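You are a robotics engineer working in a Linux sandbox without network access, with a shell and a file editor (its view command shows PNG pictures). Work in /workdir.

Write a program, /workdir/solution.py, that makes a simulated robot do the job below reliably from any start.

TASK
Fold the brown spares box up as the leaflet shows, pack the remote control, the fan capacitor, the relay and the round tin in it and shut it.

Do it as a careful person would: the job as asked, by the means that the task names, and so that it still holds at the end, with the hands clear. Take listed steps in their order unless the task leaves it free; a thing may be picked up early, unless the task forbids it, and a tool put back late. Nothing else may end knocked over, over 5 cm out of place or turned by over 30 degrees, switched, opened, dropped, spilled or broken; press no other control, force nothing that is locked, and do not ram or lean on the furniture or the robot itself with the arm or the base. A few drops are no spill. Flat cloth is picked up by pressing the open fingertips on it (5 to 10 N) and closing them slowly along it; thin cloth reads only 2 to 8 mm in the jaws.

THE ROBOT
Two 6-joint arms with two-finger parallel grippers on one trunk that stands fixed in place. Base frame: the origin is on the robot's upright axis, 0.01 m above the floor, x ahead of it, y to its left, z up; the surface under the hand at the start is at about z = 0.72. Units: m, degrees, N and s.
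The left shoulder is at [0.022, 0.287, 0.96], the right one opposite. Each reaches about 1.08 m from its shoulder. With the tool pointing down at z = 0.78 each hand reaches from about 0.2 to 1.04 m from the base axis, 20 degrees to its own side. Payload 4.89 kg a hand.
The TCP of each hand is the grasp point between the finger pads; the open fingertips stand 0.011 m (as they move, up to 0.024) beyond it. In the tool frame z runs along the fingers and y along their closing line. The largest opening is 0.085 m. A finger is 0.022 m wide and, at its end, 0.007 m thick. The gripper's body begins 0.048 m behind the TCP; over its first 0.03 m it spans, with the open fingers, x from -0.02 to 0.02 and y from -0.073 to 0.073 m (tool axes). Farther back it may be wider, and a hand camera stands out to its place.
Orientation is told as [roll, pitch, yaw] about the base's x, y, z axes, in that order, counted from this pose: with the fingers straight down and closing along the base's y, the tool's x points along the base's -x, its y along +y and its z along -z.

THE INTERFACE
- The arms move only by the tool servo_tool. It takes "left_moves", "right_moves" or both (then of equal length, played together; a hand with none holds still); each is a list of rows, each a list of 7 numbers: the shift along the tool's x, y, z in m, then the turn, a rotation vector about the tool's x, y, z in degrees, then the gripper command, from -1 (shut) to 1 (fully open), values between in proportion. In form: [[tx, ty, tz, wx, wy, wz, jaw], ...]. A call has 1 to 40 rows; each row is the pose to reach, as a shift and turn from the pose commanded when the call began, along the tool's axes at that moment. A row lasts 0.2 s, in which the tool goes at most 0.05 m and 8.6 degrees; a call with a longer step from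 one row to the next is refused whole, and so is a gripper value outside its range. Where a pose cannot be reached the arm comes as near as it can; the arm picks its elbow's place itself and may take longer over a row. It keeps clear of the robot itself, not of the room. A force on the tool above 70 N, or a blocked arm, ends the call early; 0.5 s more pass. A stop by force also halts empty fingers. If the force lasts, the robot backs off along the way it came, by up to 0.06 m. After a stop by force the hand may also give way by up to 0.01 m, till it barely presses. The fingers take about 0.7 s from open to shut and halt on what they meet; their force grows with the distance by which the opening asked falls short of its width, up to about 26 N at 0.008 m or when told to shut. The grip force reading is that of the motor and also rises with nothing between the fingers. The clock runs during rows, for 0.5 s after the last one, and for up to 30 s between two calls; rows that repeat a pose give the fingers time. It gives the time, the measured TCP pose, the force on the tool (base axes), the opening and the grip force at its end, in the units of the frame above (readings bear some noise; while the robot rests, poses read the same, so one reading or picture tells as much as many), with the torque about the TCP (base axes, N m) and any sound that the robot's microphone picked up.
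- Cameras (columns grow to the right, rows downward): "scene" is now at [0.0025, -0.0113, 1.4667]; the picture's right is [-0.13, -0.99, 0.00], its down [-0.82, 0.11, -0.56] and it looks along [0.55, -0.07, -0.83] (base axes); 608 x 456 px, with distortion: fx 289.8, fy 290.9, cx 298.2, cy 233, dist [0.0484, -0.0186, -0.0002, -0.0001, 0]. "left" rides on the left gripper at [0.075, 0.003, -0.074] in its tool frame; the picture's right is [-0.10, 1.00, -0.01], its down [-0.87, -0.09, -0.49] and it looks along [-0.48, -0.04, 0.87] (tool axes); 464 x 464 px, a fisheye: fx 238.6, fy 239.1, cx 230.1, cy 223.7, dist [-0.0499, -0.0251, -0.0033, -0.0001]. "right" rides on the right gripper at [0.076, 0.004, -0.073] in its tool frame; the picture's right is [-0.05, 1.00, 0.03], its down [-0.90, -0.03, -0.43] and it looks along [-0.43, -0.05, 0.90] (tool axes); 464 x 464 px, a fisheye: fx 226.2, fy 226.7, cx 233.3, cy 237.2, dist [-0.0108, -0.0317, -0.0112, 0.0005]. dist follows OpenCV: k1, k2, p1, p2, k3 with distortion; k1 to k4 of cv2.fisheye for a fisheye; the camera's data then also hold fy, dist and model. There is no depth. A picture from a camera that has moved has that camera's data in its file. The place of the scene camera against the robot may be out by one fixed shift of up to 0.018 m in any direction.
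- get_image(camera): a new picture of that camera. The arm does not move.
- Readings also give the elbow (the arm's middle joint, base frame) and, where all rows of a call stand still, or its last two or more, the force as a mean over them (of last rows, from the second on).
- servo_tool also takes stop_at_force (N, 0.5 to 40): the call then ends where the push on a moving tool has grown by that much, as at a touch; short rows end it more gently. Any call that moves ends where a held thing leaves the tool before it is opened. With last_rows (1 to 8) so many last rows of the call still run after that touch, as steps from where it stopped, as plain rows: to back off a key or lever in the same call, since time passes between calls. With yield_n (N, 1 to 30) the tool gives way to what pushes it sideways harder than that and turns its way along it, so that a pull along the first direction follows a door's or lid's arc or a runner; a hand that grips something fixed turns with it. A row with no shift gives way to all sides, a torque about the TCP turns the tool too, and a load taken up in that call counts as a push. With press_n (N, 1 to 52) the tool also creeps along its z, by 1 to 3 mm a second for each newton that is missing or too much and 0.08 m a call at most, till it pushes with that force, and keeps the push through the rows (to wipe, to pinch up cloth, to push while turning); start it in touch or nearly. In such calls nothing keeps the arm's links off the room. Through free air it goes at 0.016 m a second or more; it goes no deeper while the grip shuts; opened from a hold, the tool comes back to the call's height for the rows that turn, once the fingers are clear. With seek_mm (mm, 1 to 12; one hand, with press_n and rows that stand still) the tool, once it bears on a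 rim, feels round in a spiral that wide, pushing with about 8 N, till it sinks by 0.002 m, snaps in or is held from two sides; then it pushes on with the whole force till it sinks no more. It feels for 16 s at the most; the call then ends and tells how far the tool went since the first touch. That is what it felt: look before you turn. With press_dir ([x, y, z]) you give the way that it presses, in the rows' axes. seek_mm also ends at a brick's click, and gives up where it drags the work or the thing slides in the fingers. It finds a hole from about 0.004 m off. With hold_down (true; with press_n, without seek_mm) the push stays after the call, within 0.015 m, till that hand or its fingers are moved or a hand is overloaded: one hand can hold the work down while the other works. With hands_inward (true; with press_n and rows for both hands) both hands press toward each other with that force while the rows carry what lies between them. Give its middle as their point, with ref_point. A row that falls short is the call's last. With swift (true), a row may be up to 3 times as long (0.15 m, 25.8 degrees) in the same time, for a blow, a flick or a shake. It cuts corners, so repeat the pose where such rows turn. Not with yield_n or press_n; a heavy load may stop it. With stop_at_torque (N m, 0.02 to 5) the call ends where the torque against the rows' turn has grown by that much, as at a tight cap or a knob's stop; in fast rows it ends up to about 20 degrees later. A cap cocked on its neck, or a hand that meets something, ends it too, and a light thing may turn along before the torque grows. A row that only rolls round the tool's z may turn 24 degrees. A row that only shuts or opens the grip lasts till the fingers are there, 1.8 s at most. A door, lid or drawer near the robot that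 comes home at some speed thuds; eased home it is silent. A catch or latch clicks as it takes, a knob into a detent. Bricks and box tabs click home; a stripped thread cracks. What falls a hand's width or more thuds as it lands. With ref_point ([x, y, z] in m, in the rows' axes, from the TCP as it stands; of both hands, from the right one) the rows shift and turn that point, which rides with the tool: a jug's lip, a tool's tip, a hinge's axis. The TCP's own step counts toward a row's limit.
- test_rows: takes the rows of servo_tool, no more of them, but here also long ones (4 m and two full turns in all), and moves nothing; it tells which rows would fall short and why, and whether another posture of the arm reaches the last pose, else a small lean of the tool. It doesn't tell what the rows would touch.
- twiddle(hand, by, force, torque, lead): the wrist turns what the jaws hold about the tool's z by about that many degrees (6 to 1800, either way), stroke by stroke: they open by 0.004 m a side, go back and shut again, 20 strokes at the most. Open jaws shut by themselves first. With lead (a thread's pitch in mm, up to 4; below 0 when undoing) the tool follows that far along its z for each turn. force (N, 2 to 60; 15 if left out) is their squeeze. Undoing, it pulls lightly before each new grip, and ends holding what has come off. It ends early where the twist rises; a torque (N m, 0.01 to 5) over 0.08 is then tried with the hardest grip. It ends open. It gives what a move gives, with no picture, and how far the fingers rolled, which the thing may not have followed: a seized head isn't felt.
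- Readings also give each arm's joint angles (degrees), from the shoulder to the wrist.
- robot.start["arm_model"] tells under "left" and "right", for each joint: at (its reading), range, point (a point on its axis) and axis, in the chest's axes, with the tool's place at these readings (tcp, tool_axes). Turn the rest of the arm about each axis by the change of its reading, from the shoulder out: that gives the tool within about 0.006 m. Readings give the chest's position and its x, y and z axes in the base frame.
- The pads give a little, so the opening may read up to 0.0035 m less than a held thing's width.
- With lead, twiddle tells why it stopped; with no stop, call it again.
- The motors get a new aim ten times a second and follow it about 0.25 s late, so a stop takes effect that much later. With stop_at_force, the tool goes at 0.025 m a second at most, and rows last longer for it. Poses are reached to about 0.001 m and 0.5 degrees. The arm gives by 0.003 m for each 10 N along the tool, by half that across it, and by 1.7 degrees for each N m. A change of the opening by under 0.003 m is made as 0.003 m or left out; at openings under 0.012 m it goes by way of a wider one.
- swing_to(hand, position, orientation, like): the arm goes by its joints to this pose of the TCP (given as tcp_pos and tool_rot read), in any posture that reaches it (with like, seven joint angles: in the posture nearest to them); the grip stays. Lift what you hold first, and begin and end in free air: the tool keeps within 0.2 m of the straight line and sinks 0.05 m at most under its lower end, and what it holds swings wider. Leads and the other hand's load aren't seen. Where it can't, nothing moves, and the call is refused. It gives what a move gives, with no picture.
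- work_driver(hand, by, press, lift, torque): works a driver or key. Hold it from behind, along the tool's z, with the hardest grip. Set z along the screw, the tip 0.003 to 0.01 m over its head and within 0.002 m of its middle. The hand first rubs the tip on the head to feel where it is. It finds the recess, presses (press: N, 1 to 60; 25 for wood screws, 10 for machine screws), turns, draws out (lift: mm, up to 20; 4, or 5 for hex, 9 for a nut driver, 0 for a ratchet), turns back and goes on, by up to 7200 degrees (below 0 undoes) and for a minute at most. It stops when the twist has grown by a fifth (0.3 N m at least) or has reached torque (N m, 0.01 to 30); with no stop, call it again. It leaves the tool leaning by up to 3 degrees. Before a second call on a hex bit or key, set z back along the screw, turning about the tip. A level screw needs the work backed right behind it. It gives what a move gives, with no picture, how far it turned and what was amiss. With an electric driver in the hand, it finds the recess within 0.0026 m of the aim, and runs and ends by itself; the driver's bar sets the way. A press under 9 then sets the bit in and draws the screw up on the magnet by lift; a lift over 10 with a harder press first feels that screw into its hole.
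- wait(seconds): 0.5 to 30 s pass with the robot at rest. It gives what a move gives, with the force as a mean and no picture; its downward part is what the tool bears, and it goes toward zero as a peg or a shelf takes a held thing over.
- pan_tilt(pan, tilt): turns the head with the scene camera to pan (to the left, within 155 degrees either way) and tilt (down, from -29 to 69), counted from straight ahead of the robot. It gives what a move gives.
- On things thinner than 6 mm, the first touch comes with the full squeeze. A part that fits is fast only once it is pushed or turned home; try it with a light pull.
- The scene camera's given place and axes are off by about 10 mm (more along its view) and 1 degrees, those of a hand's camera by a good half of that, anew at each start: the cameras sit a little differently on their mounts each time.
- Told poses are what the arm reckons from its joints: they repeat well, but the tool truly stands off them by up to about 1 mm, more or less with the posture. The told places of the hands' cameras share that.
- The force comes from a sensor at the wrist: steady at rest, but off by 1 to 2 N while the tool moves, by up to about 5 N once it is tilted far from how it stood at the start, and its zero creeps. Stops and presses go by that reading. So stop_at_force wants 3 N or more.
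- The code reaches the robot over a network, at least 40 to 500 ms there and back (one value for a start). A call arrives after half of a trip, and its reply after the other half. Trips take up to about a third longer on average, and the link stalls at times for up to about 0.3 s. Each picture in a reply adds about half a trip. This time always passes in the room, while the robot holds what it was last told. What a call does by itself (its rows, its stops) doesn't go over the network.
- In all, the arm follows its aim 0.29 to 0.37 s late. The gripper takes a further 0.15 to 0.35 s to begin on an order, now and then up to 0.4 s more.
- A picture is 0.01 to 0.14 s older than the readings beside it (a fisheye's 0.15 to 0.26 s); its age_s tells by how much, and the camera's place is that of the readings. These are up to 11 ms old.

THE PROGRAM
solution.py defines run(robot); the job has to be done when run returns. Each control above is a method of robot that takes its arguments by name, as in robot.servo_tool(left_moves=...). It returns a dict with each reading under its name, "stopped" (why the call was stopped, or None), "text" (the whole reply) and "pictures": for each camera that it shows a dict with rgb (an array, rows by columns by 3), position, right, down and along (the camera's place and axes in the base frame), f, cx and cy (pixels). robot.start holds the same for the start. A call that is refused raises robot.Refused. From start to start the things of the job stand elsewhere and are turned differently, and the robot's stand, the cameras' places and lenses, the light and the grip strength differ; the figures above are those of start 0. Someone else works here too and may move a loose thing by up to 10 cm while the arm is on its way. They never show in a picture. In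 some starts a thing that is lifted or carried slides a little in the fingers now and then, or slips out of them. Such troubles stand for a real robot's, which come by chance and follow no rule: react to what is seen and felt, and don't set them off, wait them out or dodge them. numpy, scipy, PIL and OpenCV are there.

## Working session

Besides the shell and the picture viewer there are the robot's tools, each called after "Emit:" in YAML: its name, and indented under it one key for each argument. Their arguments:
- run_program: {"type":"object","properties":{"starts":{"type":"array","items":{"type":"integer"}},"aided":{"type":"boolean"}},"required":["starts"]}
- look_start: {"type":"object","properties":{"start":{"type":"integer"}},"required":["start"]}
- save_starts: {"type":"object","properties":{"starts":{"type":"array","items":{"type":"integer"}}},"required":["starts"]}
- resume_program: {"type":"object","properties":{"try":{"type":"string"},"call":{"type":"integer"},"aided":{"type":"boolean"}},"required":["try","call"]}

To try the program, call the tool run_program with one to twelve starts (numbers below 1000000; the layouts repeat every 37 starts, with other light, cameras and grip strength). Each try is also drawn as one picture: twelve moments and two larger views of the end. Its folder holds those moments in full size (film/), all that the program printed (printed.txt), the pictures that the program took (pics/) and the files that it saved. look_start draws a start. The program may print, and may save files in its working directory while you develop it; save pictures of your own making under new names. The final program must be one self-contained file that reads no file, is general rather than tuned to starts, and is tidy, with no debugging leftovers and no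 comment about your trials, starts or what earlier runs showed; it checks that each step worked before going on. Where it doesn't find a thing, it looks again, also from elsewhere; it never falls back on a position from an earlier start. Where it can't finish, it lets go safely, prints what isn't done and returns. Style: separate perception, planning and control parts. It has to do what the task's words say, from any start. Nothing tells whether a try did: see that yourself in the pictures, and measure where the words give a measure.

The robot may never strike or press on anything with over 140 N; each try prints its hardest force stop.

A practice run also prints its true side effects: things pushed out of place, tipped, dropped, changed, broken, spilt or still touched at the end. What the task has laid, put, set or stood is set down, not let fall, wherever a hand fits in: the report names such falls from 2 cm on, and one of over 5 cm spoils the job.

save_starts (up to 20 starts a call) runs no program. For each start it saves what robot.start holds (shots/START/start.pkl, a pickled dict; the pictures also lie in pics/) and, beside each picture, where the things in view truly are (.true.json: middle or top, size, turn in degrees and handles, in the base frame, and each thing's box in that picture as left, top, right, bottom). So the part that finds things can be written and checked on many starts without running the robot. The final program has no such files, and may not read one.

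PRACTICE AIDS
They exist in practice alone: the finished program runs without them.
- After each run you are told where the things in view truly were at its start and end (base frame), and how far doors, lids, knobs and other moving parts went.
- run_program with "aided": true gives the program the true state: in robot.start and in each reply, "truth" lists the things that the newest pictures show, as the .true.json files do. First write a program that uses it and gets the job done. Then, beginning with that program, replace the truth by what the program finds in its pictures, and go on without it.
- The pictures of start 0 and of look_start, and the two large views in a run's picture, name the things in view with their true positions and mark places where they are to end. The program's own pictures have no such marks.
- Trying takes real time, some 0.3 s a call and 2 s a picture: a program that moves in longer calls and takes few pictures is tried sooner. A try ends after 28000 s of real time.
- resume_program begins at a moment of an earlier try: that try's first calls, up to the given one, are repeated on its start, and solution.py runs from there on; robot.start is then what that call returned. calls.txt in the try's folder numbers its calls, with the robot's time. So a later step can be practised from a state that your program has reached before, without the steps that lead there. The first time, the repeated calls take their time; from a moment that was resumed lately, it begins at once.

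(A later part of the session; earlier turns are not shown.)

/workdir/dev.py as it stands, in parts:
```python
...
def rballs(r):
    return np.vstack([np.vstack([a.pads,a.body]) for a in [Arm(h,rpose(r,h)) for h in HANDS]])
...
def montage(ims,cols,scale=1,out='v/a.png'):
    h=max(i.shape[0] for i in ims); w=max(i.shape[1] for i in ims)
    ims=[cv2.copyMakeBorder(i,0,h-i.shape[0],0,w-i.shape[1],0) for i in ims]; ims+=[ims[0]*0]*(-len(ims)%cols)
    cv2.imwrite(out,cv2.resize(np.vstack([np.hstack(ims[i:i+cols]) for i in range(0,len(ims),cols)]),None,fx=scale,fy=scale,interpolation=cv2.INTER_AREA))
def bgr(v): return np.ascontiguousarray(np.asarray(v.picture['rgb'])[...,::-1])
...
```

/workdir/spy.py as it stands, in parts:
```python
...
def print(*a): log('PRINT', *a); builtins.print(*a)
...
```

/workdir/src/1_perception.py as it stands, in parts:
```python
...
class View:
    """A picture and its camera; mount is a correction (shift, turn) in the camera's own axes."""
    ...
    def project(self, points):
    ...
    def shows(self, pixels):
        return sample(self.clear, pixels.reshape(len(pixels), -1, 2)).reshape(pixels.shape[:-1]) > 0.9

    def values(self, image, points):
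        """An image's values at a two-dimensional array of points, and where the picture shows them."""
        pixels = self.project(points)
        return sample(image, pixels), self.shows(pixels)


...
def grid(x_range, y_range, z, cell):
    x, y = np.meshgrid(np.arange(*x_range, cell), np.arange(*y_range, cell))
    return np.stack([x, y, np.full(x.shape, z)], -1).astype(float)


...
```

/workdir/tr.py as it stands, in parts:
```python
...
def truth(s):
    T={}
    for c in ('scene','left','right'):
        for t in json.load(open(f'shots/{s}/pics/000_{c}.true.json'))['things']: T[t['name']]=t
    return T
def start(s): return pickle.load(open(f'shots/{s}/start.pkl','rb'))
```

```bash
cd /workdir && cat src/4_planner.py
```

```text
# ======================================================================================
# Planning: where the box has to stand, which strokes fit, and the ways between them
# ======================================================================================

ARM_GAP, CARD_GAP, SAFE_HEIGHT = 5.0, 6.0, 75.0


def clears_card(box, stroke):
    """Whether only the pads meet the card at the end of each move."""
    for move in stroke:
        box = box.changed(**move.folds)
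        pose = box.frame(move.poses[-1])
        if box.clearance(placed(hand_balls(max(round(pose.w), 4))[1], pose)) < -2:
            return False
    return True


def slide_path(box, place):
    """The boxes on the way from one place to another."""
    return [box.changed(**{key: box[key] + (place[key] - box[key]) * share for key in ("x", "y", "yaw")})
            for share in steps(0, 1, 0.125)]


def within_reach(hand, pose):
    """A pose, shifted toward or away from the shoulder as far as the arm needs."""
    for _ in range(6):
        arm = Arm(hand, pose)
        shift = max(0, 22 - arm.near_slack) - max(0, 12 - arm.far_slack)
        if abs(shift) < 1:
            break
        pose = pose.shifted(*arm.outward * shift)
    return pose


def glide(hand, start, goal, detour):
    """Poses toward a goal, bowed out by a detour, in which the wrist's last joint turns evenly."""
    first_roll, last_roll = Arm(hand, start).roll, Arm(hand, goal).roll
    tilt = swing(start.R[:, 2], goal.R[:, 2])
    length = np.linalg.norm(goal.p - start.p) + 2 * np.linalg.norm(detour)
    poses = []
    for share in steps(0, 1, 1 / max(length / 20, abs(last_roll - first_roll) / 8, np.linalg.norm(tilt) / 8, 1)):
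        place = start.p + (goal.p - start.p) * share + detour * sin(180 * share)
        pose = within_reach(hand, Pose(place, turn(tilt, share) @ start.R, goal.w))
        excess = first_roll + (last_roll - first_roll) * share - Arm(hand, pose).roll
        poses.append(pose._replace(R=pose.R @ turn(Z, SIGN[hand] * excess)))
    return poses[:-1] + [goal]


class Planner:
    """Keeps arms and box within reach, clear of each other and clear of what else is on the table."""

    def __init__(self, home, leaflet, tray):
        self.home, self.table, self.tray = home, home["z"], tray
        unsurveyed = Block(home.frame(Frame(np.array([300.0, 650.0, 85.0]), np.eye(3))), np.array([600, 600, 170]))
        self.obstacles = [leaflet.grown(12), unsurveyed]
        self.loaded_tray = [tray.grown((4, 4, 16))] if tray else []

    def slack(self, arm, over_tray=False):
        """How far an arm is from the nearest of its limits and of the obstacles."""
        blocks = self.obstacles + ([] if over_tray else self.loaded_tray)
        return min(arm.far_slack - 8, arm.near_slack - 15, 170 - abs(arm.roll),
                   (arm.body[:, 2] - arm.body[:, 3]).min() - self.table - 2,
                   *(block.clearance(arm.balls) for block in blocks))

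    def swept(self, hand, stroke, place):
        """Balls round all that an arm sweeps in a stroke, or None where it can't make the stroke."""
        balls = []
        for pose in (pose for move in stroke for pose in move.poses[:-1:4] + move.poses[-1:]):
            arm = Arm(hand, place.frame(pose))
            if self.slack(arm) < 0:
                return None
            balls.append(arm.body)
        return np.vstack(balls)

    def pair(self, place, options):
        """One stroke for each hand, out of their options, such that the arms keep apart; or None."""
        (hand, strokes), (other, other_strokes) = options.items()
        other_swept = functools.cache(lambda number: self.swept(other, other_strokes[number], place))
        for stroke in strokes:
            balls = self.swept(hand, stroke, place)
            for number in range(0 if balls is None else len(other_strokes)):
                if other_swept(number) is not None and gap(balls, other_swept(number)) > ARM_GAP:
                    return {hand: stroke, other: other_strokes[number]}
        return None

    def box_clearance(self, box):
        origins, rotations = (part[EDGES[:, 0].astype(int)] for part in box.panel_frames)
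        rim = np.c_[origins + np.einsum("nij,nj->ni", rotations[..., :2], EDGES[:, 1:3]), np.zeros(len(EDGES))]
        return np.array([block.clearance(rim) for block in self.obstacles + self.loaded_tray])

    def places(self, box, turning):
        """Where the box stands, then the places near its first one that it can slide to, nearest first."""
        def distance(place, other):
            return np.linalg.norm(place.frame.o - other.frame.o) + 1.2 * abs(place["yaw"] - other["yaw"])

        yield box
        yaws = self.home["yaw"] + np.arange(-45, 76, 15) if turning else [box["yaw"]]
        middles = self.home.frame([(x, y, 0) for x in (-30, -15, 0, 25, 50, 75) for y in range(-120, 61, 20)])
        places = [box.changed(x=x, y=y, yaw=yaw) for x, y, _ in middles for yaw in yaws]
        least = np.minimum(self.box_clearance(box) - 1, 0)
        for place in sorted(places, key=lambda place: distance(place, box) + distance(place, self.home) / 2):
            if all((self.box_clearance(passed) >= least).all() for passed in slide_path(box, place)[::-3]):
                yield place

    def stage(self, box, turning, *demands):
        """The nearest place for the box, and a pair of strokes there for each set of options."""
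        demands = [{hand: [stroke for stroke in strokes if clears_card(box, stroke)]
                    for hand, strokes in options.items()} for options in demands]
        for place in self.places(box, turning):
            pairs = list(itertools.takewhile(bool, (self.pair(place, options) for options in demands)))
            if len(pairs) == len(demands):
                return place, *pairs
        raise Failed("the hands can't get at the box")

    def carrying_hold(self, hand, holds, box, place):
        """The first of some holds that a hand can keep while the box slides to a place, or None."""
        path = [box, *slide_path(box, place)]
        for hold in holds:
            rolls = [Arm(hand, passed.frame(hold[-1].poses[-1])).roll for passed in path]
            if (np.ptp(rolls) < 180 and clears_card(box, hold)
                    and all(self.swept(hand, hold, passed) is not None for passed in path)):
                return hold
        return None

    def viewpoint(self, hand, eye, target, roll, box, other_arm=None):
        """A free pose from which a hand looks at a target, with its wrist nearest to a roll; or None."""
        arms = [(Arm(hand, pose), pose) for pose in map(functools.partial(within_reach, hand), viewpoints(eye, target))]
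        free = [(abs(arm.roll - roll) + 2 * np.linalg.norm(pose.p + pose.R @ CAMERA_PLACE - eye), pose)
                for arm, pose in arms if self.slack(arm) > 0 and box.clearance(arm.balls) > 20
                and (other_arm is None or gap(arm.balls, other_arm.balls) > 2 * ARM_GAP)]
        return min(free, key=lambda option: option[0])[1] if free else None

    def parking(self, hand):
        """A pose high up on a hand's own side of the work."""
        pose = Pose(self.home.frame((-120, -SIGN[hand] * 330, 290)), axes(), 0)
        return within_reach(hand, pose)

    def route(self, hand, start, goal, box, other_arm):
        """A free way up from a start and across to a goal, or to just above a low one; or None."""
        def raised(pose, height):
            return pose.shifted(z=max(0, self.table + height - pose.tip[2]))

        def free(pose):
            arm = Arm(hand, pose)
            from_ends = min(np.linalg.norm(pose.p - end.p) for end in (start, goal))
            slack = min(self.slack(arm, True), gap(arm.balls, other_arm.balls), box.clearance(arm.balls) - CARD_GAP)
            return slack > min(-2, from_ends / 5 - CARD_GAP - 2)

        first, last = (within_reach(hand, raised(pose, SAFE_HEIGHT)) for pose in (start, goal))
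        away = -SIGN[hand] * self.home.frame.R[:, 1]
        for detour, height in itertools.product((0, 80, 200), (SAFE_HEIGHT, 140, 220, 310)):
            up, over = (within_reach(hand, raised(pose, height)) for pose in (first, last))
            poses = ([first] + glide(hand, first, up, 0 * away) + glide(hand, up, over, detour * away)
                     + glide(hand, over, last, 0 * away))
            if all(map(free, poses)):
                return poses
        return None
```

```bash
cd /workdir && cat src/5_control.py
```

```text
# ======================================================================================
# Control
# ======================================================================================

ROW_TIME, ROW_TURN, CALL_ROWS, CALL_TURN, MAX_OPENING = 0.2, 8.0, 40, 150.0, 85.0


class Slipped(Failed):
    """A carried item left the fingers."""


def blend(pose, other, share):
    return Pose(pose.p + (other.p - pose.p) * share, pose.R @ turn(turn_between(pose.R, other.R), share), other.w)


def in_rows(stations, speed, flowing):
    """Spreads stations, each a pose for every moving hand, over rows; flowing rows may pass them by."""
    lengths = [max(max(np.linalg.norm(after[hand].p - pose.p) / (speed * ROW_TIME),
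                       np.linalg.norm(turn_between(pose.R, after[hand].R)) / ROW_TURN, 1e-3)
                   for hand, pose in before.items()) for before, after in zip(stations, stations[1:])]
    times = np.cumsum([0, *(lengths if flowing else np.ceil(lengths))])
    rows = []
    for at in np.interp(steps(0, times[-1], 1), times, range(len(times))):
        leg = int(np.ceil(at - 1e-6)) - 1
        rows.append({hand: blend(pose, stations[leg + 1][hand], at - leg) for hand, pose in stations[leg].items()})
    return rows


class Hands:
    """Moves the two hands through poses in the base frame and takes their pictures."""

    def __init__(self, robot):
        self.robot, self.reading, self.clicks = robot, robot.start, 0
        self.aim = {hand: self.measured(hand) for hand in HANDS}
        self.mounts = {camera: np.zeros(6) for camera in (*HANDS, "scene")}
        self.carrying = False

    def measured(self, hand):
        R = Rotation.from_euler("xyz", self.reading[f"{hand}_tool_rot"], degrees=True).as_matrix() @ DOWN
        opening = np.clip(self.reading[f"{hand}_grip_width"] * 1000, 0, MAX_OPENING)
        return Pose(np.array(self.reading[f"{hand}_tcp_pos"]) * 1000, R, opening)

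    def arm(self, hand):
        return Arm(hand, self.measured(hand))

    def aim_as_measured(self, *hands):
        for hand in hands:
            self.aim[hand] = self.measured(hand).jaws(self.aim[hand].w)

    def row(self, hand, pose):
        aim = self.aim[hand]
        jaw = np.clip(2 * pose.w / MAX_OPENING - 1, -1, 1)
        return [float(value) for value in (*aim.R.T @ (pose.p - aim.p) / 1000, *turn_between(aim.R, pose.R), jaw)]

    def play(self, paths, speed=60.0, still=1, flowing=False, **options):
        """Moves hands through equally many poses each. Tells whether a stop_at_force ended it."""
        stations = [{hand: self.aim[hand] for hand in paths}] + [dict(zip(paths, at)) for at in zip(*paths.values())]
        rows = in_rows(stations, speed, flowing) + stations[-1:] * still
        while rows:
            call = list(itertools.takewhile(
                lambda row: all(np.linalg.norm(self.row(*item)[3:6]) < CALL_TURN for item in row.items()),
                rows[:CALL_ROWS]))
            moves = {f"{hand}_moves": [self.row(hand, row[hand]) for row in call] for hand in paths}
            self.reading = self.robot.servo_tool(**moves, **options)
            text, done = self.reading["text"], len(call)
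            self.clicks += "".join(re.findall(r"heard:.*", text)).count("click")
            self.aim.update(call[-1])
            if self.reading["stopped"] or "out of reach" in text:
                self.aim_as_measured(*HANDS)
                if "left the tool" not in text:
                    if "stop_at_force" in options and self.reading["stopped"]:
                        return True
                    raise Failed(self.reading["stopped"] or "a pose was out of reach")
                if self.carrying:
                    raise Slipped("the item slipped out of the fingers")
                done = int((re.findall(r"stopped in row (\d+)", text) or [done])[0])
            rows = rows[done:]
        return False

    def follow(self, hand, route):
        """Flies along a route through free air and comes to rest."""
        self.play({hand: route[:1]}, 120, still=0)
        self.play({hand: route[1:]}, 220, still=2, flowing=True)
        self.aim_as_measured(hand)

    def grip(self, hand, opening):
        self.play({hand: [self.aim[hand].jaws(opening)]})

    def press(self, hand, force, path=None):
        """Bears down with a force, along a path if one is given, and keeps it up afterwards."""
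        self.play({hand: path or [self.aim[hand]]}, 40, still=5, press_n=force, hold_down=True,
                  press_dir=[float(value) for value in -self.aim[hand].R[2]])
        self.aim_as_measured(hand)

    def wait(self, seconds):
        self.reading = self.robot.wait(seconds=seconds)

    def view(self, camera, reply=None):
        picture = (reply or self.robot.get_image(camera=camera))["pictures"][camera]
        return View(picture, np.vstack([self.arm(hand).balls for hand in HANDS]), self.mounts[camera])
```

```bash
cd /workdir && cat src/6_job.py
```

```text
# ======================================================================================
# The job
# ======================================================================================

ATTEMPTS = 3
SURVEY = {LEFT: (((-50, 110, 290), -60), ((-30, 50, 280), 60), ((-190, 200, 230), 0)),
          RIGHT: (((-20, -90, 280), 60), ((-40, -120, 270), -60), ((-110, -260, 240), 0))}
LOOKS = {
    "base": ((0, 20, 0), ((-20, 70, 240), (-20, 130, 250), (-90, 190, 280))),
    "front": ((0, -50, 0), ((0, -120, 210), (-20, -190, 230), (-90, -240, 270))),
    "lid": ((0, 100, 50), ((-20, 170, 330), (-40, 240, 340), (-150, 220, 320))),
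}


def require(condition, trouble):
    if not condition:
        raise Failed(trouble)


class Worker:
    """The skills that the steps share: seeing the box, holding it, sliding it and making strokes."""

    def __init__(self, robot):
        self.hands = Hands(robot)
        self.box = self.planner = None
        self.holds = {}
        self.locked = False

    def travel(self, hand, goal, may_park=True):
        """Takes a hand to a pose; the other one makes way unless it holds the box."""
        other, start = OTHER[hand], self.hands.measured(hand).jaws(self.hands.aim[hand].w)
        has_room = gap(Arm(hand, goal).body, self.hands.arm(other).body) > -ARM_GAP
        route = has_room and self.planner.route(hand, start, goal, self.box, self.hands.arm(other))
        if not route:
            require(may_park and other not in self.holds, f"the {hand} hand has no free way")
            self.travel(other, self.planner.parking(other), False)
            return self.travel(hand, goal, False)
        self.hands.follow(hand, route)
        if np.linalg.norm(route[-1].p - goal.p) > 1:
            self.hands.play({hand: [goal]})

    def perform(self, **strokes):
        """Makes the moves of one hand, or of both together."""
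        for moves in zip(*strokes.values()):
            paths = {hand: [self.box.frame(pose) for pose in move.poses] for hand, move in zip(strokes, moves)}
            self.hands.play(paths, moves[0].speed)
            self.box = self.box.changed(**moves[0].folds)
            if moves[0].dwell:
                self.hands.wait(moves[0].dwell)

    def stroke(self, hand, moves):
        self.travel(hand, self.box.frame(moves[0].poses[0]))
        self.perform(**{hand: moves})

    def view_from(self, hand, eye, target, roll=None):
        """A picture from about an eye point, or None where the hand can't get there."""
        holder = self.hands.arm(OTHER[hand]) if OTHER[hand] in self.holds else None
        roll = self.hands.arm(hand).roll if roll is None else roll
        pose = self.planner.viewpoint(hand, eye, target, roll, self.box, holder)
        if pose is None:
            return None
        self.travel(hand, pose)
        return self.hands.view(hand)

    def look(self, hand, *unknown):
        """Sees where the box stands and how far the named creases are folded."""
        target, eyes = LOOKS["front" if hand == RIGHT else "lid" if self.box["back_wall"] > 10 else "base"]
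        loose = [name for name in PANELS if self.box[name] > 2 and not (self.locked and name in ROLLED)]
        for eye in eyes:
            view = self.view_from(hand, *self.box.frame([eye, target]))
            found = view and locate(self.box, view, loose, unknown)
            if found:
                self.box = found
                return view
        raise Failed("the box is not to be seen")

    def let_go(self, *hands):
        for hand in hands:
            hold = self.holds.pop(hand, None)
            if hold:
                opened = self.hands.aim[hand].jaws(hold[0].poses[0].w)
                if opened.w:
                    self.hands.grip(hand, opened.w)
                self.hands.play({hand: [opened.shifted(z=20)]})
                self.hands.aim_as_measured(hand)

    def take_hold(self, hand, hold):
        """Sets a hand on the box, without bearing down yet."""
        self.let_go(hand)
        self.stroke(hand, hold)
        self.holds[hand] = hold

    def slide(self, place, hand, hold):
        """Slides the box to a place, if possible with a hold that is wanted there."""
        options = [(RIGHT, WALL_GRIPS)] if self.locked else [(LEFT, BACK_HOLDS), (RIGHT, FRONT_HOLDS)]
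        for hand, holds in [(hand, [hold])] + options:
            hold = self.planner.carrying_hold(hand, holds, self.box, place)
            if hold:
                break
        require(hold, "the box can't be slid")
        self.let_go(*HANDS)
        self.travel(OTHER[hand], self.planner.parking(OTHER[hand]))
        self.take_hold(hand, hold)
        path = [passed.frame(hold[-1].poses[-1]) for passed in slide_path(self.box, place)]
        if self.locked:
            self.hands.play({hand: path}, 50)
        else:
            self.hands.press(hand, 14)
            self.hands.press(hand, 14, [self.hands.aim[hand].shifted(*place.frame.o - self.box.frame.o)])
        self.box = place

    def prepare(self, holder, holds, force, strokes, *more):
        """Brings the box to where a stroke fits and holds it down there. Gives the strokes chosen."""
        worker = OTHER[holder]
        holds = sorted(holds, key=lambda hold: hold is not self.holds.get(holder))
        place, pair, *rest = self.planner.stage(self.box, self.locked, {worker: list(strokes), holder: holds}, *more)
        if place is not self.box or self.holds.get(holder) is not pair[holder]:
            if place is not self.box:
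                self.slide(place, holder, pair[holder])
            if self.holds.get(holder) is not pair[holder]:
                self.let_go(worker)
                self.take_hold(holder, pair[holder])
            self.hands.press(holder, force)
            self.look(worker)
        return pair[worker], *rest

    def withdraw(self):
        """Lets go of the box and backs both hands off."""
        for hand in sorted(HANDS, key=self.holds.__contains__):
            self.hands.aim_as_measured(hand)
            self.let_go(hand)
            self.hands.grip(hand, max(self.hands.aim[hand].w, self.hands.measured(hand).w + 8))
            self.hands.play({hand: [within_reach(hand, self.hands.aim[hand].backed(70))]}, 40)


class Job(Worker):
    """The steps, in the leaflet's order. Each raises Failed unless it is seen or felt to have worked."""

    def steps(self):
        def both(label, step):
            return [(label.format(side), functools.partial(step, side)) for side in HANDS]

        return [("find the blank", self.survey),
                *both("fold up the {} side", self.fold_side),
                *both("fold in the {} front ear", self.fold_front_ear),
                ("fold up the front wall", self.fold_front_wall),
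                ("roll the front wall over and lock it", self.lock_front_wall),
                *both("fold in the {} back ear", self.fold_back_ear),
                ("fold up the back wall", self.fold_back_wall),
                *both("fold in the lid's {} wing", self.fold_wing),
                ("fold in the lid's flap", self.fold_flap),
                ("shut the box", self.shut)]

    def glance(self):
        """Finds blank and leaflet roughly, turning the head where they are not in sight."""
        views = [self.hands.view(camera) for camera in (LEFT, RIGHT, "scene")]
        matches = [find_blank(view, TABLE_GUESS) for view in views]
        for pan in (35, -35, 0):
            if max(score for score, _ in matches) < 0.45:
                self.hands.robot.pan_tilt(pan=pan, tilt=50)
                views.append(self.hands.view("scene"))
                matches.append(find_blank(views[-1], TABLE_GUESS))
        (score, box), view = max(zip(matches, views), key=lambda match: match[0][0] + 0.1 * match[1].fisheye)
        require(score > 0.4, "the blank is not to be seen")
        self.box, _ = fit(box, [view], dict(x=20, y=20, z=20, yaw=5))
        self.planner = Planner(self.box, find_leaflet(views, self.box), None)
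        return views

    def survey(self):
        """Measures the blank from several sides, which also shows how the cameras truly sit."""
        overviews = self.glance()
        views = [self.view_from(hand, *self.box.frame([eye, (0, -SIGN[hand] * 40, 0)]), roll)
                 for hand in HANDS for eye, roll in SURVEY[hand]]
        views = [view for view in views if view]
        mounts = [self.hands.mounts[hand] for hand in HANDS]
        box, shares = fit(search_box(self.box, views[0]), views, dict(x=20, y=20, z=20, yaw=5), mounts, (20, 10, 5, 3, 3))
        require(min(shares) > 0.5, "the pictures of the blank don't agree")
        fit(box, overviews[2:], {}, [self.hands.mounts["scene"]], (20, 10, 5, 3))
        views += overviews
        self.box, self.planner = box, Planner(box, find_leaflet(views, box), find_tray(views, box))

    def check_fold(self, hand, name, least):
        self.look(hand, name)
        require(self.box[name] >= least, f"it stands at {self.box[name]:.0f} degrees")

    def fold_side(self, side):
        self.stroke(LEFT, *self.prepare(RIGHT, FRONT_HOLDS, 40, side_strokes(self.box, side)))
        self.check_fold(LEFT, f"{side}_side", 78)

    def fold_front_ear(self, side):
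        self.stroke(RIGHT, *self.prepare(LEFT, BACK_HOLDS, 30, ear_strokes(self.box, f"{side}_front_ear")))
        self.check_fold(RIGHT, f"{side}_front_ear", 72)

    def fold_front_wall(self):
        self.stroke(RIGHT, *self.prepare(LEFT, BACK_HOLDS, 30, front_wall_strokes(self.box)))
        self.check_fold(RIGHT, "front_wall", 42)

    def lock_front_wall(self):
        yaw = 180
        tabs = tab_stroke(yaw)
        roll, lock = self.prepare(LEFT, BACK_HOLDS, 30, [roll_stroke(yaw)], {LEFT: top_holds(yaw), RIGHT: [tabs]})
        self.hands.clicks = 0
        self.stroke(RIGHT, roll)
        self.holds[RIGHT] = wall_grip(axes(yaw))
        self.take_hold(LEFT, lock[LEFT])
        self.hands.press(LEFT, 38)
        for _ in range(4):
            self.perform(right=tabs)
            if self.hands.clicks >= 2:
                break
        self.let_go(LEFT, RIGHT)
        self.check_fold(RIGHT, "front_wall", 84)
        self.box, self.locked = self.box.changed(**ROLLED), True

    def fold_back_ear(self, side):
        self.stroke(LEFT, *self.prepare(RIGHT, WALL_GRIPS, 25, ear_strokes(self.box, f"{side}_back_ear")))
        self.check_fold(LEFT, f"{side}_back_ear", 80)

    def fold_back_wall(self):
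        moves, = self.prepare(RIGHT, WALL_GRIPS, 25, back_wall_strokes(self.box))
        self.travel(LEFT, self.box.frame(moves[0].poses[0].shifted(z=10)))
        self.hands.press(RIGHT, 2)
        level = self.hands.aim[RIGHT]
        edge = self.box.frame((0, WALL_FRONT, 0))
        tipping = [Frame.about(edge, self.box.frame.R[:, 0], angle)(level) for angle in range(0, 9, 2)]
        self.hands.play({RIGHT: tipping})
        self.perform(left=moves[:2])
        self.hands.play({RIGHT: tipping[::-1]})
        self.hands.press(RIGHT, 25)
        self.perform(left=moves[2:])
        self.check_fold(LEFT, "back_wall", 35)

    def fold_wing(self, side):
        if self.box[f"{side}_wing"] < 45:
            self.stroke(LEFT, *self.prepare(RIGHT, WALL_GRIPS, 25, wing_strokes(self.box, side)))
            self.check_fold(LEFT, f"{side}_wing", 45)
        self.stroke(LEFT, *self.prepare(RIGHT, WALL_GRIPS, 25, wing_squeezes(self.box, side)))
        self.check_fold(LEFT, f"{side}_wing", 88)

    def fold_flap(self):
        self.stroke(LEFT, *self.prepare(RIGHT, WALL_GRIPS, 25, flap_strokes(self.box)))
        self.check_fold(LEFT, "flap", 50)

    def shut(self):
        place, pair = self.planner.stage(self.box, True, {LEFT: list(lid_strokes(self.box)), RIGHT: tuck_strokes(self.box)})
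        if place is not self.box:
            self.slide(place, RIGHT, WALL_GRIPS[0])
        self.let_go(*HANDS)
        self.look(LEFT)
        lid, tuck = pair[LEFT], pair[RIGHT]
        self.stroke(RIGHT, tuck[:1])
        self.stroke(LEFT, lid[:3])
        self.perform(right=tuck[1:3])
        self.perform(left=lid[3:4], right=tuck[3:4])
        self.perform(right=tuck[4:])
        self.perform(left=lid[4:])
        self.check_fold(RIGHT, "lid", 86)


def attempt(job, label, step):
    """Tries a step until it has worked. Tells whether it has."""
    for _ in range(ATTEMPTS):
        try:
            step()
            return True
        except (Failed, job.hands.robot.Refused) as trouble:
            print(f"{label}: {trouble}")
            with contextlib.suppress(Failed, job.hands.robot.Refused):
                job.withdraw()
    return False


def run(robot):
    job = Job(robot)
    left_to_do = job.steps()
    while left_to_do and attempt(job, *left_to_do[0]):
        del left_to_do[0]
    print("Not done: " + "; ".join(label for label, _ in left_to_do) if left_to_do else "The box is packed and shut.")
```

```bash
cd /workdir && cat build.py spy.py dev.py mock.py show.py L mk_scene.py
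```

```text
"""build.py final | build.py [last=N] [from=RUNPREFIX:STEP] [tries=N]"""
import sys,glob,base64,pickle,os
src=''.join(open(f).read() for f in sorted(glob.glob('src/*.py')))
if sys.argv[1:]==['final']: open('solution.py','w').write(src); sys.exit()
o=dict(a.split('=') for a in sys.argv[1:]); snap=None
if 'from' in o:
    exec(src+open('spy.py').read().replace('def print(','def _p(')); d,i=o['from'].split(':'); d=glob.glob(f'runs/{d}')[0]
    b=pickle.load(open(d+'/dev.pkl','rb'))['snaps'][int(i)]; snap=base64.b64encode(b); print(os.path.basename(d),'call',pickle.loads(b)['n'])
open('solution.py','w').write(src+open('spy.py').read()+f"SNAP = {snap!r}\nLAST = {o.get('last',99)}\nATTEMPTS = {o.get('tries','ATTEMPTS')}\n")


# ---------------- development wrapper ----------------
import base64, builtins, pickle, sys, time, traceback, types
np.set_printoptions(precision=1, suppress=True, linewidth=200)
_m = sys.modules['sol'] = types.ModuleType('sol')
for _n, _c in list(globals().items()):
    if isinstance(_c, type) and _c.__module__ == Box.__module__ and _c is not Box: _c.__module__ = 'sol'; setattr(_m, _n, _c)
Box.__module__ = 'sol'; _m.Box = Box
SH = dict(zip(list(PANELS)[1:], 'LS RS LFE RFE FW WT IW LBE RBE BW LID LW RW FL'.split()))
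TN = {n: 'brown spares box ' + {'left_wing': 'left lid wing', 'right_wing': 'right lid wing', 'flap': 'lid flap'}.get(n, n.replace('_', ' ')) for n in SH}
def log(*a): open('log.txt', 'a').write(' '.join(map(str, a)) + '\n')
def print(*a): log('PRINT', *a); builtins.print(*a)
def V(v): return '(' + ' '.join(f'{x:.1f}' for x in v) + ')'
class Spy:
    def __init__(s, robot, n):
        s.r, s.n, s.Refused, s.start, s.T, s.shown, s.box, s.job, s.views = robot, n, robot.Refused, robot.start, {}, {}, None, None, []
        if 'left_tcp_pos' not in s.start: s.start = robot.wait(seconds=.5); s.n += 1
        s.truth(s.start)
    def truth(s, r):
        t = r.get('truth')
        if not t: return
        T = {x['name']: x for x in (t.get('things', t) if isinstance(t, dict) else t)}; s.T.update(T)
        A, B = [], []
        if 'brown spares box' in T: b = T['brown spares box']; A.append((0, 0)); B.append(b['centre'][:2])
        for n in ('back_wall', 'left_side', 'right_side', 'front_wall'):
            if TN[n] in T: A.append(PANELS[n].crease); B.append(T[TN[n]]['pivot'][:2])
        if len(A) > 3:
            A = np.array(A, float); B = np.array(B) * 1000; a = A - A.mean(0); c = B - B.mean(0); b = s.T.get('brown spares box')
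            yaw = np.degrees(np.arctan2((a[:, 0] * c[:, 1] - a[:, 1] * c[:, 0]).sum(), (a * c).sum())); o = B.mean(0) - turn(Z, yaw)[:2, :2] @ A.mean(0)
            s.box = Box(x=o[0], y=o[1], yaw=yaw, z=s.box['z'] if s.box else (sum(b['foot_top_z']) + b['centre'][2]) / 3 * 1000 - 1.5)
        if s.box: s.box = s.box.changed(**{n: s.T[TN[n]]['now'] for n in SH if TN[n] in s.T})
    def __getattr__(s, name):
        def call(**kw):
            s.n += 1; r = getattr(s.r, name)(**kw); s.truth(r)
            b = s.box or s.job.box
            if name in ('servo_tool', 'wait') and b:
                out = f"  {s.n} "
                for h in HANDS:
                    F = b.frame.R.T @ r[h + '_ft_force']
                    if h + '_moves' in kw:
                        R = Rotation.from_euler('xyz', r[h + '_tool_rot'], degrees=True).as_matrix() @ DOWN; w = r[h + '_grip_width'] * 1000
                        out += f"{h[0].upper()}{V(b.frame.inverse()(Pose(np.array(r[h + '_tcp_pos']) * 1000, R, np.clip(w, 0, 85)).tip))}" + (f'w{w:.1f}' if w > 1.5 else '') + (f'F{V(F)} ' if abs(F).max() > 2.5 else ' ')
                    elif abs(F - s.shown.get(h, 0)).max() > 5: out += f'F{h[0]}{V(F)} '
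                    else: continue
                    s.shown[h] = F
                out += ''.join(f'{k}={kw[k]} ' for k in ('press_n', 'stop_at_force', 'seconds') if k in kw)
                if s.box:
                    for n in SH:
                        if abs(b[n] - s.shown.get(n, 0)) > 1.5: out += f'{SH[n]}={b[n]:.0f} '; s.shown[n] = b[n]
                    p = s.shown.setdefault('box', b); d = np.r_[p.frame.inverse()(b.frame.o)[:2], b['yaw'] - p['yaw']]
                    if abs(d * (1, 1, 2)).max() > 1.5: out += f'moved{V(d)} '; s.shown['box'] = b
                    if s.T['brown spares box']['tilt'] > 1: out += f"tilt{s.T['brown spares box']['tilt']} "
                    for n in ('remote control', 'fan capacitor', 'relay', 'round tin', 'blue picking tray'):
                        if n in s.T:
                            c = np.array(s.T[n]['centre']) * 1000
                            if abs(c - s.shown.setdefault(n, c)).max() > 1.5: out += f"{n.split()[-1]}{V(b.frame.inverse()(c))}{s.T[n]['yaw'] - b['yaw']:.0f}/{s.T[n]['tilt']} "; s.shown[n] = c
                ex = [l for l in r['text'].split('\n') if not l.startswith(('left_', 'right_', 'chest', 'head', 'clock', 'left joints', 'right joints', 'stops so far'))]
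                log(out + ('!! ' + ' / '.join(ex) if ex else ''))
            return r
        return call
def err(spy, box):
    if not spy.box: return ' '.join(f'{SH[n]}={box[n]:.0f}' for n in SH if box[n] > 2 and box[n] != 89.6)
    t = spy.box
    return f"err{V(np.r_[t.frame.inverse()(box.frame.o), box['yaw'] - t['yaw']])} " + ' '.join(f'{SH[n]}={box[n]:.0f}/{t[n]:.0f}' for n in SH if abs(box[n] - t[n]) > 2)
def run(robot):
    snap = SNAP and pickle.loads(base64.b64decode(SNAP)); t0 = time.time()
    spy = Spy(robot, snap['n'] if snap else 0); job = spy.job = Job(spy); ALL = FRONT_HOLDS + BACK_HOLDS + WALL_GRIPS; snaps = {}; rec = []
    if snap:
        job.__dict__.update(snap['job']); job.holds = {h: ALL[i] for h, i in snap['holds'].items()}; job.hands.aim = snap['aim']; job.hands.mounts = snap['mounts']
    def view(camera, view=job.hands.view):
        v = view(camera)
        rec.append(dict(camera=camera, picture={k: x for k, x in v.picture.items() if k != 'rgb'}, poses={h: job.hands.measured(h) for h in HANDS}, mount=v.mount, belief=job.box, true=spy.box, T=dict(spy.T), step=i, n=spy.n))
        return v
    job.hands.view = view
    def locate_(box, v, loose, unknown, locate=locate):
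        f = locate(box, v, loose, unknown); rec[-1].update(loose=loose, unknown=unknown)
        log(f' LOOK{len(rec) - 1}', f and err(spy, f), *(f'{SH[n]}:{f[n]:.1f}' for n in unknown if f)); return f
    globals()['locate'] = locate_
    try:
        for i, (label, step) in enumerate(job.steps()):
            if snap and i < snap['i']: continue
            snaps[i] = pickle.dumps(dict(i=i, n=spy.n, job={k: v for k, v in job.__dict__.items() if k not in ('hands', 'holds')}, aim=job.hands.aim, mounts=job.hands.mounts,
                                         holds={h: k for h, x in job.holds.items() for k, y in enumerate(ALL) if x is y}))
            if i > LAST: break
            log(f"STEP {i} {label} call={spy.n} t={job.hands.reading['clock']:.0f}/{time.time() - t0:.0f}")
            ok = attempt(job, label, step)
            log(' END', ok, job.box and err(spy, job.box))
            if not ok: break
        else: log(f"ALL DONE t={job.hands.reading['clock']:.0f}/{time.time() - t0:.0f}")
    except Exception: log('CRASH', traceback.format_exc())
    pickle.dump(dict(snaps=snaps, rec=rec), open('dev.pkl', 'wb'))
import os; os.environ["OMP_NUM_THREADS"]=os.environ["OPENBLAS_NUM_THREADS"]="1"
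import os,time,lib0,sys,glob,pickle
from tr import *
exec(''.join(open(f).read() for f in sorted(glob.glob('src/*.py'))))
np.set_printoptions(precision=2,suppress=True,linewidth=200)
def rpose(r,h): return Pose(np.array(r[h+'_tcp_pos'])*1000,Rotation.from_euler('xyz',r[h+'_tool_rot'],degrees=True).as_matrix()@DOWN,min(85,r[h+'_grip_width']*1000))
def rballs(r):
    return np.vstack([np.vstack([a.pads,a.body]) for a in [Arm(h,rpose(r,h)) for h in HANDS]])
def tbox(s):
    o,R=lib0.boxpose({'truth':list(truth(s).values())}); return Box(x=o[0],y=o[1],z=o[2],yaw=np.degrees(np.arctan2(R[1,0],R[0,0])))
def montage(ims,cols,scale=1,out='v/a.png'):
    h=max(i.shape[0] for i in ims); w=max(i.shape[1] for i in ims)
    ims=[cv2.copyMakeBorder(i,0,h-i.shape[0],0,w-i.shape[1],0) for i in ims]; ims+=[ims[0]*0]*(-len(ims)%cols)
    cv2.imwrite(out,cv2.resize(np.vstack([np.hstack(ims[i:i+cols]) for i in range(0,len(ims),cols)]),None,fx=scale,fy=scale,interpolation=cv2.INTER_AREA))
def bgr(v): return np.ascontiguousarray(np.asarray(v.picture['rgb'])[...,::-1])
def draw(box,v,snap=3,scale=2):
    im=cv2.resize(bgr(v),None,fx=scale,fy=scale); c=Contour(box,v); P=lambda q:tuple(np.int32(((q+.5)*scale-.5).round()))
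    for q,a in zip(c.pixels,c.against_room): cv2.circle(im,P(q),2,(0,0,255) if a else (255,0,0),-1)
    c.snap(snap)
    for q,e in zip(c.pixels,c.errors(box)): cv2.circle(im,P(q),2,(0,255,0) if abs(e)<1.2 else (0,255,255),-1)
    im[cv2.resize(v.clear,None,fx=scale,fy=scale)<.9]//=2
    return im
exec(open('spy.py').read().replace('def print(','def _p(').replace('def run(','def _run('))
def load(d):
    d=glob.glob(f'runs/{d}')[0] if not d.startswith('runs') else d; D=pickle.load(open(d+'/dev.pkl','rb'))
    F=sorted((f for f in glob.glob(d+'/pics/*.png') if '/000_' not in f),key=lambda f:int(os.path.basename(f).split('_')[0]))[-len(D['rec']):]
    for r,f in zip(D['rec'],F): assert r['camera'] in os.path.basename(f); r['file']=f
    return D
def mkview(r,mount=None):
    return View({**r['picture'],'rgb':cv2.imread(r['file'])[...,::-1]},np.vstack([Arm(h,p).balls for h,p in r['poses'].items()]),r['mount'] if mount is None else mount)
"""Kinematic dry run of the whole job on a layout."""
from dev import *
import dev,builtins
SC=pickle.load(open('scenes.pkl','rb'))
class Mock:
    class Refused(Exception): pass
    def __init__(s,n):
        r=start(n); s.P={h:rpose(r,h) for h in HANDS}; s.t=0; s.calls=0; s.worst={}; s.job=None; s.start=s.reply()
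    def reply(s):
        r=dict(stopped=None,text='')
        for h,p in s.P.items(): r.update({h+'_tcp_pos':p.p/1000,h+'_tool_rot':Rotation.from_matrix(p.R@DOWN).as_euler('xyz',degrees=True),h+'_grip_width':p.w/1000,h+'_ft_force':[0,0,0]})
        return r
    def note(s,k,v): s.worst[k]=min(s.worst.get(k,999),v)
    def servo_tool(s,left_moves=None,right_moves=None,**kw):
        M={h:m for h,m in zip(HANDS,(left_moves,right_moves)) if m}; P0=dict(s.P); n=len(list(M.values())[0]); assert 0<n<=40
        for i in range(n):
            for h,m in M.items():
                r=np.array(m[i]); q=Pose(P0[h].p+P0[h].R@r[:3]*1000,P0[h].R@turn(r[3:6],1),(r[6]+1)*42.5)
                assert np.linalg.norm(q.p-s.P[h].p)<50 and np.linalg.norm(turn_between(q.R,s.P[h].R))<8.6
                s.P[h]=q
            A={h:Arm(h,s.P[h]) for h in HANDS}; s.note('gap',gap(A[LEFT].balls,A[RIGHT].balls))
            for h in M:
                a=A[h]; s.note('far',a.far_slack); s.note('near',a.near_slack); s.note('roll',176-abs(a.roll))
                for k,b in zip(('leaf','bin'),s.job.planner.obstacles): s.note(k,b.clearance(a.balls)+6)
        if 'press_n' in kw:
            for h in M:
                if s.P[h].tip[2]-s.job.box['z']<30: s.P[h]=s.P[h].shifted(z=s.job.box['z']+3.5-Arm(h,s.P[h]).pads[:,2].min())
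        s.t+=n*.2+.8; s.calls+=1; return s.reply()
    def wait(s,seconds): s.t+=seconds; return s.reply()
def why(pl,box,hand,stroke):
    W={}; b=box
    def note(k,v): W[k]=min(W.get(k,999),v)
    for i,mv in enumerate(stroke):
        b=b.changed(**mv.folds); p=b.frame(mv.poses[-1]); note(f'card{i}',b.clearance(placed(hand_balls(max(4,round(p.w)))[1],p))+2)
        for p in mv.poses:
            a=Arm(hand,box.frame(p)); note('far',a.far_slack-8); note('near',a.near_slack-15); note('roll',170-abs(a.roll)); note('tab',(a.body[:,2]-a.body[:,3]).min()-pl.table-2)
            for k,o in zip(('leaf','bin','tray'),pl.obstacles+pl.loaded_tray): note(k,o.clearance(a.balls))
    return ','.join(f'{k}{v:.0f}' for k,v in W.items() if v<0) or 'ok'
def explain(self,box,turning,*demands,stage=Planner.stage):
    try: return stage(self,box,turning,*demands)
    except Failed:
        if os.environ.get('WHY'):
            for d in demands:
                for h,S in d.items(): print('  ',h,' | '.join(why(self,box,h,s) for s in S[:int(os.environ['WHY'])]))
        raise
Planner.stage=explain
def dry(n,verbose=False):
    m=Mock(n); job=m.job=Job(m); b=tbox(n); sc=SC[n%37]
    dev.find_leaflet=lambda *a:Block(Frame(*sc[0]),sc[1]); dev.find_tray=lambda *a:Block(Frame(*sc[2]),sc[3])
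    dev.find_blank=lambda *a:(1,b); dev.fit=lambda box,views,*a,**k:(box,[1]*len(views)); dev.search_box=dev.locate=lambda box,*a:box
    class V: fisheye=True
    job.hands.view=lambda *a:V
    ev=[]; sl=job.slide; vf=job.view_from
    def slide(p,*a): q=b.frame.inverse()(p.frame.o); ev.append(f"slide({q[0]:.0f},{q[1]:.0f},{p['yaw']-b['yaw']:.0f})"); sl(p,*a)
    def view_from(*a,**k):
        v=vf(*a,**k)
        if v is None: ev.append('noview')
        return v
    job.slide=slide; job.view_from=view_from; out=f'{n}:'; t0=time.time()
    if 'mock_items' in globals(): mock_items(n,job,m)
    for i,(label,step) in enumerate(job.steps()):
        m.worst={}; ev.clear(); fail=False; t=time.time()
        try: step()
        except Failed as e: ev.append('FAIL '+str(e)); fail=True
        ev+=[f'{k}{v:.0f}' for k,v in m.worst.items() if v<-1]
        if time.time()-t>8: ev.append(f'{time.time()-t:.0f}s')
        if ev: out+=f" [{i} {' '.join(ev)}]"
        if fail: break
    print(out,f'T={m.t:.0f} calls={m.calls} cpu={time.time()-t0:.0f}',flush=True); return job
if __name__=='__main__':
    from multiprocessing import Pool
    L=list(map(int,sys.argv[1:])) or list(range(37))
    def f(n): dry(n)
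    with Pool(2) as p: p.map(f,L,1)
"""show.py RUN:idx[,idx] ... : overlay of the true box"""
from dev import *
ims=[]
for a in sys.argv[1:]:
    d,I=a.split(':'); D=load(d)
    for i in map(int,I.split(',')):
        r=D['rec'][i]; im=draw(r['true'] or r['belief'],mkview(r)) if not os.environ.get('RAW') else cv2.resize(cv2.imread(r['file']),None,fx=2,fy=2); cv2.putText(im,f'{d}:{i}',(5,25),0,.9,(0,255,255),2); ims.append(im)
montage(ims,min(len(ims),3 if len(ims)<7 else 4),.7 if len(ims)<4 else .55 if len(ims)<7 else .45)
#!/bin/bash
d=$(ls -d runs/* | sort -V | tail -${1:-1} | head -1); echo $d; cat $(find $d -name log.txt) | cut -c1-${2:-330}
from dev import *
out={}
for s in range(37):
    r=start(s); b=tbox(s); views=[View(r['pictures'][c],rballs(r),np.zeros(6)) for c in ('left','scene','right')]
    t=time.time(); _,q=fit(b,views[:2],{},[v.mount for v in views[:2]],(20,12,6,3))
    L=find_leaflet(views,b); tr_=find_tray(views,b); T=truth(s).get('blue picking tray')
    tray=tr_ if not T else Block(Frame(np.array(T['centre'])*1000,turn(Z,T['yaw'])),np.array(T['size'])*1000)
    out[s]=(tuple(L.frame),L.size,tuple(tr_.frame),tr_.size)
    print(s,np.array(q),b.frame.inverse()(L.frame(L.size*(-.5,0,-.5)))[:2].round(),tr_ and ((tr_.frame.o-tray.frame.o)[:2].round().tolist(),(np.sort(tr_.size)-np.sort(tray.size))[1:].round().tolist()),round(time.time()-t))
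pickle.dump(out,open('scenes.pkl','wb'))
```

```bash
cd /workdir && ls runs | tail -60 && ls runs/050_start0 && ls start0/pics && ./L | head -80
```

```text
003_start19
004_start26
005_start26
006_start26
007_start26
008_start26
009_start26
010_start26
011_start26
012_start6
013_start6
014_start6
015_start6
016_start6
018_start6
019_start6
020_start6
021_start6
022_start6
023_start6
024_start6
025_start6
026_start6
027_start6
028_start6
029_start6
030_start6
031_start6
032_start6
033_start6
034_start6
035_start6
036_start6
037_start6
038_start6
039_start6
040_start6
041_start117
041_start43
041_start80
042_start6
043_start6
044_start6
045_start6
046_start6
047_start6
048_start6
049_start18
050_start0
calls.txt
dev.pkl
film
film.png
log.txt
pics
printed.txt
solution.py
000_left.json
000_left.png
000_right.json
000_right.png
000_scene.json
000_scene.png
runs/050_start0
STEP 0 find the blank call=0 t=0/0
  4 L(-9.8 52.7 326.8)w85.0 
  5 L(-10.0 71.9 176.5) 
  7 L(-10.0 71.9 176.5) 
  8 L(-16.7 69.9 155.9) 
  10 L(-16.7 69.9 155.9) 
  11 L(-115.3 163.5 133.6)F(-1.8 -1.3 4.0) 
  13 R(304.7 -328.6 315.3)w85.0 
  14 R(14.2 -64.8 159.5) 
  16 R(14.4 -64.8 159.6) 
  17 R(-35.4 -73.6 152.2) 
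  18 R(-37.9 -74.0 152.1) 
  20 R(-38.0 -73.9 152.1) 
  21 R(-65.2 -163.7 168.0) 
 END True err(0.9 0.1 0.1 0.1) 
STEP 1 fold up the left side call=22 t=34/39
  23 R(-65.2 -163.7 167.9) 
  24 R(-11.2 -66.4 90.6) 
  25 R(1.0 -45.6 74.2) 
  26 R(0.7 -44.3 16.1) 
  27 R(0.7 -44.3 16.2) 
  28 R(0.6 -44.6 11.0)F(-1.7 -3.4 38.6) press_n=40 
  29 L(-115.9 162.4 134.1)F(-1.9 -1.9 3.9) 
  30 L(7.4 57.9 120.3) 
 LOOK9 err(0.4 1.3 0.1 0.2) 
  32 L(6.9 58.5 120.3) 
  33 L(-168.0 11.2 76.3) 
  34 L(-166.2 9.5 14.6) 
  35 L(-166.8 10.1 3.7) 
  36 L(-159.9 10.2 -1.6)F(-20.8 2.5 6.1) 
  37 L(-157.3 10.1 18.1)F(-20.3 4.1 2.9) LS=22 
  38 L(-167.9 9.6 3.5) LS=5 
  39 L(-160.2 9.3 -2.7)F(-15.6 1.9 1.6) 
  40 L(-132.9 9.3 35.9)F(-4.7 1.3 2.3) LS=63 
  41 L(-68.7 9.9 30.0)F(-13.0 -1.5 6.8) LS=145 LFE=-22 LBE=-22 moved(1.6 0.3 -0.4) 
  42 seconds=10 LS=147 LFE=-28 LBE=-28 
  43 L(-127.2 9.7 35.0) LS=87 LFE=-13 LBE=-13 
  44 L(-126.8 9.4 75.3) 
  45 L(9.3 45.6 123.3) 
 LOOK10 err(1.4 0.3 0.1 -0.1) LS=107/87 LFE=0/-13 LBE=0/-13 LS:107.3
 END True err(1.4 0.3 0.1 -0.1) LS=107/87 LFE=0/-13 LBE=0/-13
STEP 2 fold up the right side call=46 t=100/130
  47 L(9.2 45.7 123.3) 
  48 L(169.7 10.0 75.2) 
  49 L(169.2 9.8 15.4) 
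  50 L(169.3 10.0 3.9) 
  51 L(160.2 9.5 0.2)F(14.7 -0.7 0.6) 
  52 L(156.6 10.0 20.6)F(13.0 0.8 0.5) RS=22 
  53 L(169.6 9.6 4.3) RS=6 
  54 L(160.4 9.4 0.3)F(10.8 -0.1 1.3) 
  55 L(135.6 9.2 37.9)F(6.4 -0.2 3.2) RS=60 
  56 L(70.7 9.2 31.3)F(12.1 -0.4 4.9) RS=143 RFE=-16 RBE=-16 
  57 seconds=10 RS=145 RFE=-25 RBE=-25 
  58 L(128.9 8.5 34.6) RS=86 RFE=-11 RBE=-11 
  59 L(128.5 8.3 75.1) 
  60 L(12.9 52.7 121.2) 
 LOOK11 err(0.9 0.2 0.1 0.0) RS=-17/86 LFE=0/-13 RFE=0/-11 LBE=0/-13 RBE=0/-11 RS:-17.4
PRINT fold up the right side: it stands at -17 degrees
  62 L(13.2 52.7 120.3)w8.2 
  63 L(37.8 76.0 181.6)w8.2 
  64 R(0.5 -44.3 12.2) 
  65 R(0.5 -44.1 12.1)w8.2 
  66 R(0.7 -98.2 56.9)w8.2 
 END False err(0.9 0.2 0.1 0.0) RS=-17/86 LFE=0/-13 RFE=0/-11 LBE=0/-13 RBE=0/-11
```

```bash
cd /workdir && cat tr.py && python3 - <<'E'
from dev import *
ims=[]
for s in range(37):
    r=start(s); T=truth(s)
    if 'blue picking tray' not in T: continue
    v=View(r['pictures']['right'],rballs(r)); c=np.array(T['blue picking tray']['centre'])*1000
    q=v.project(c); 
    if v.shows(q[None])[0]:
        P=grid((c[0]-135,c[0]+135),(c[1]-135,c[1]+135),c[2]+15,1)
        im,seen=v.values(bgr(v),P)
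        if seen.mean()>.8: cv2.putText(im,str(s),(3,15),0,.5,(0,0,255),1); ims.append(im)
print(len(ims)); montage(ims[:15],5)
print({k:v for k,v in truth(0).items() if k in('remote control','relay','round tin','fan capacitor')})
E
```

```text
import json,pickle,numpy as np
def truth(s):
    T={}
    for c in ('scene','left','right'):
        for t in json.load(open(f'shots/{s}/pics/000_{c}.true.json'))['things']: T[t['name']]=t
    return T
def start(s): return pickle.load(open(f'shots/{s}/start.pkl','rb'))
33
{'remote control': {'name': 'remote control', 'centre': [0.401, -0.284, 0.734], 'size': [0.041, 0.124, 0.018], 'yaw': 19.0, 'tilt': 0, 'foot_top_z': [0.724, 0.743], 'box': [249, 43, 334, 95]}, 'fan capacitor': {'name': 'fan capacitor', 'centre': [0.484, -0.319, 0.734], 'size': [0.048, 0.043, 0.019], 'yaw': 119.0, 'tilt': 0, 'foot_top_z': [0.724, 0.743], 'box': [253, 93, 292, 129]}, 'relay': {'name': 'relay', 'centre': [0.481, -0.221, 0.735], 'size': [0.033, 0.036, 0.022], 'yaw': 114.0, 'tilt': 0, 'foot_top_z': [0.724, 0.746], 'box': [313, 97, 344, 127]}, 'round tin': {'name': 'round tin', 'centre': [0.435, -0.167, 0.734], 'size': [0.04, 0.04, 0.019], 'yaw': -117.0, 'tilt': 0, 'foot_top_z': [0.724, 0.743], 'box': [337, 77, 368, 107]}}
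```

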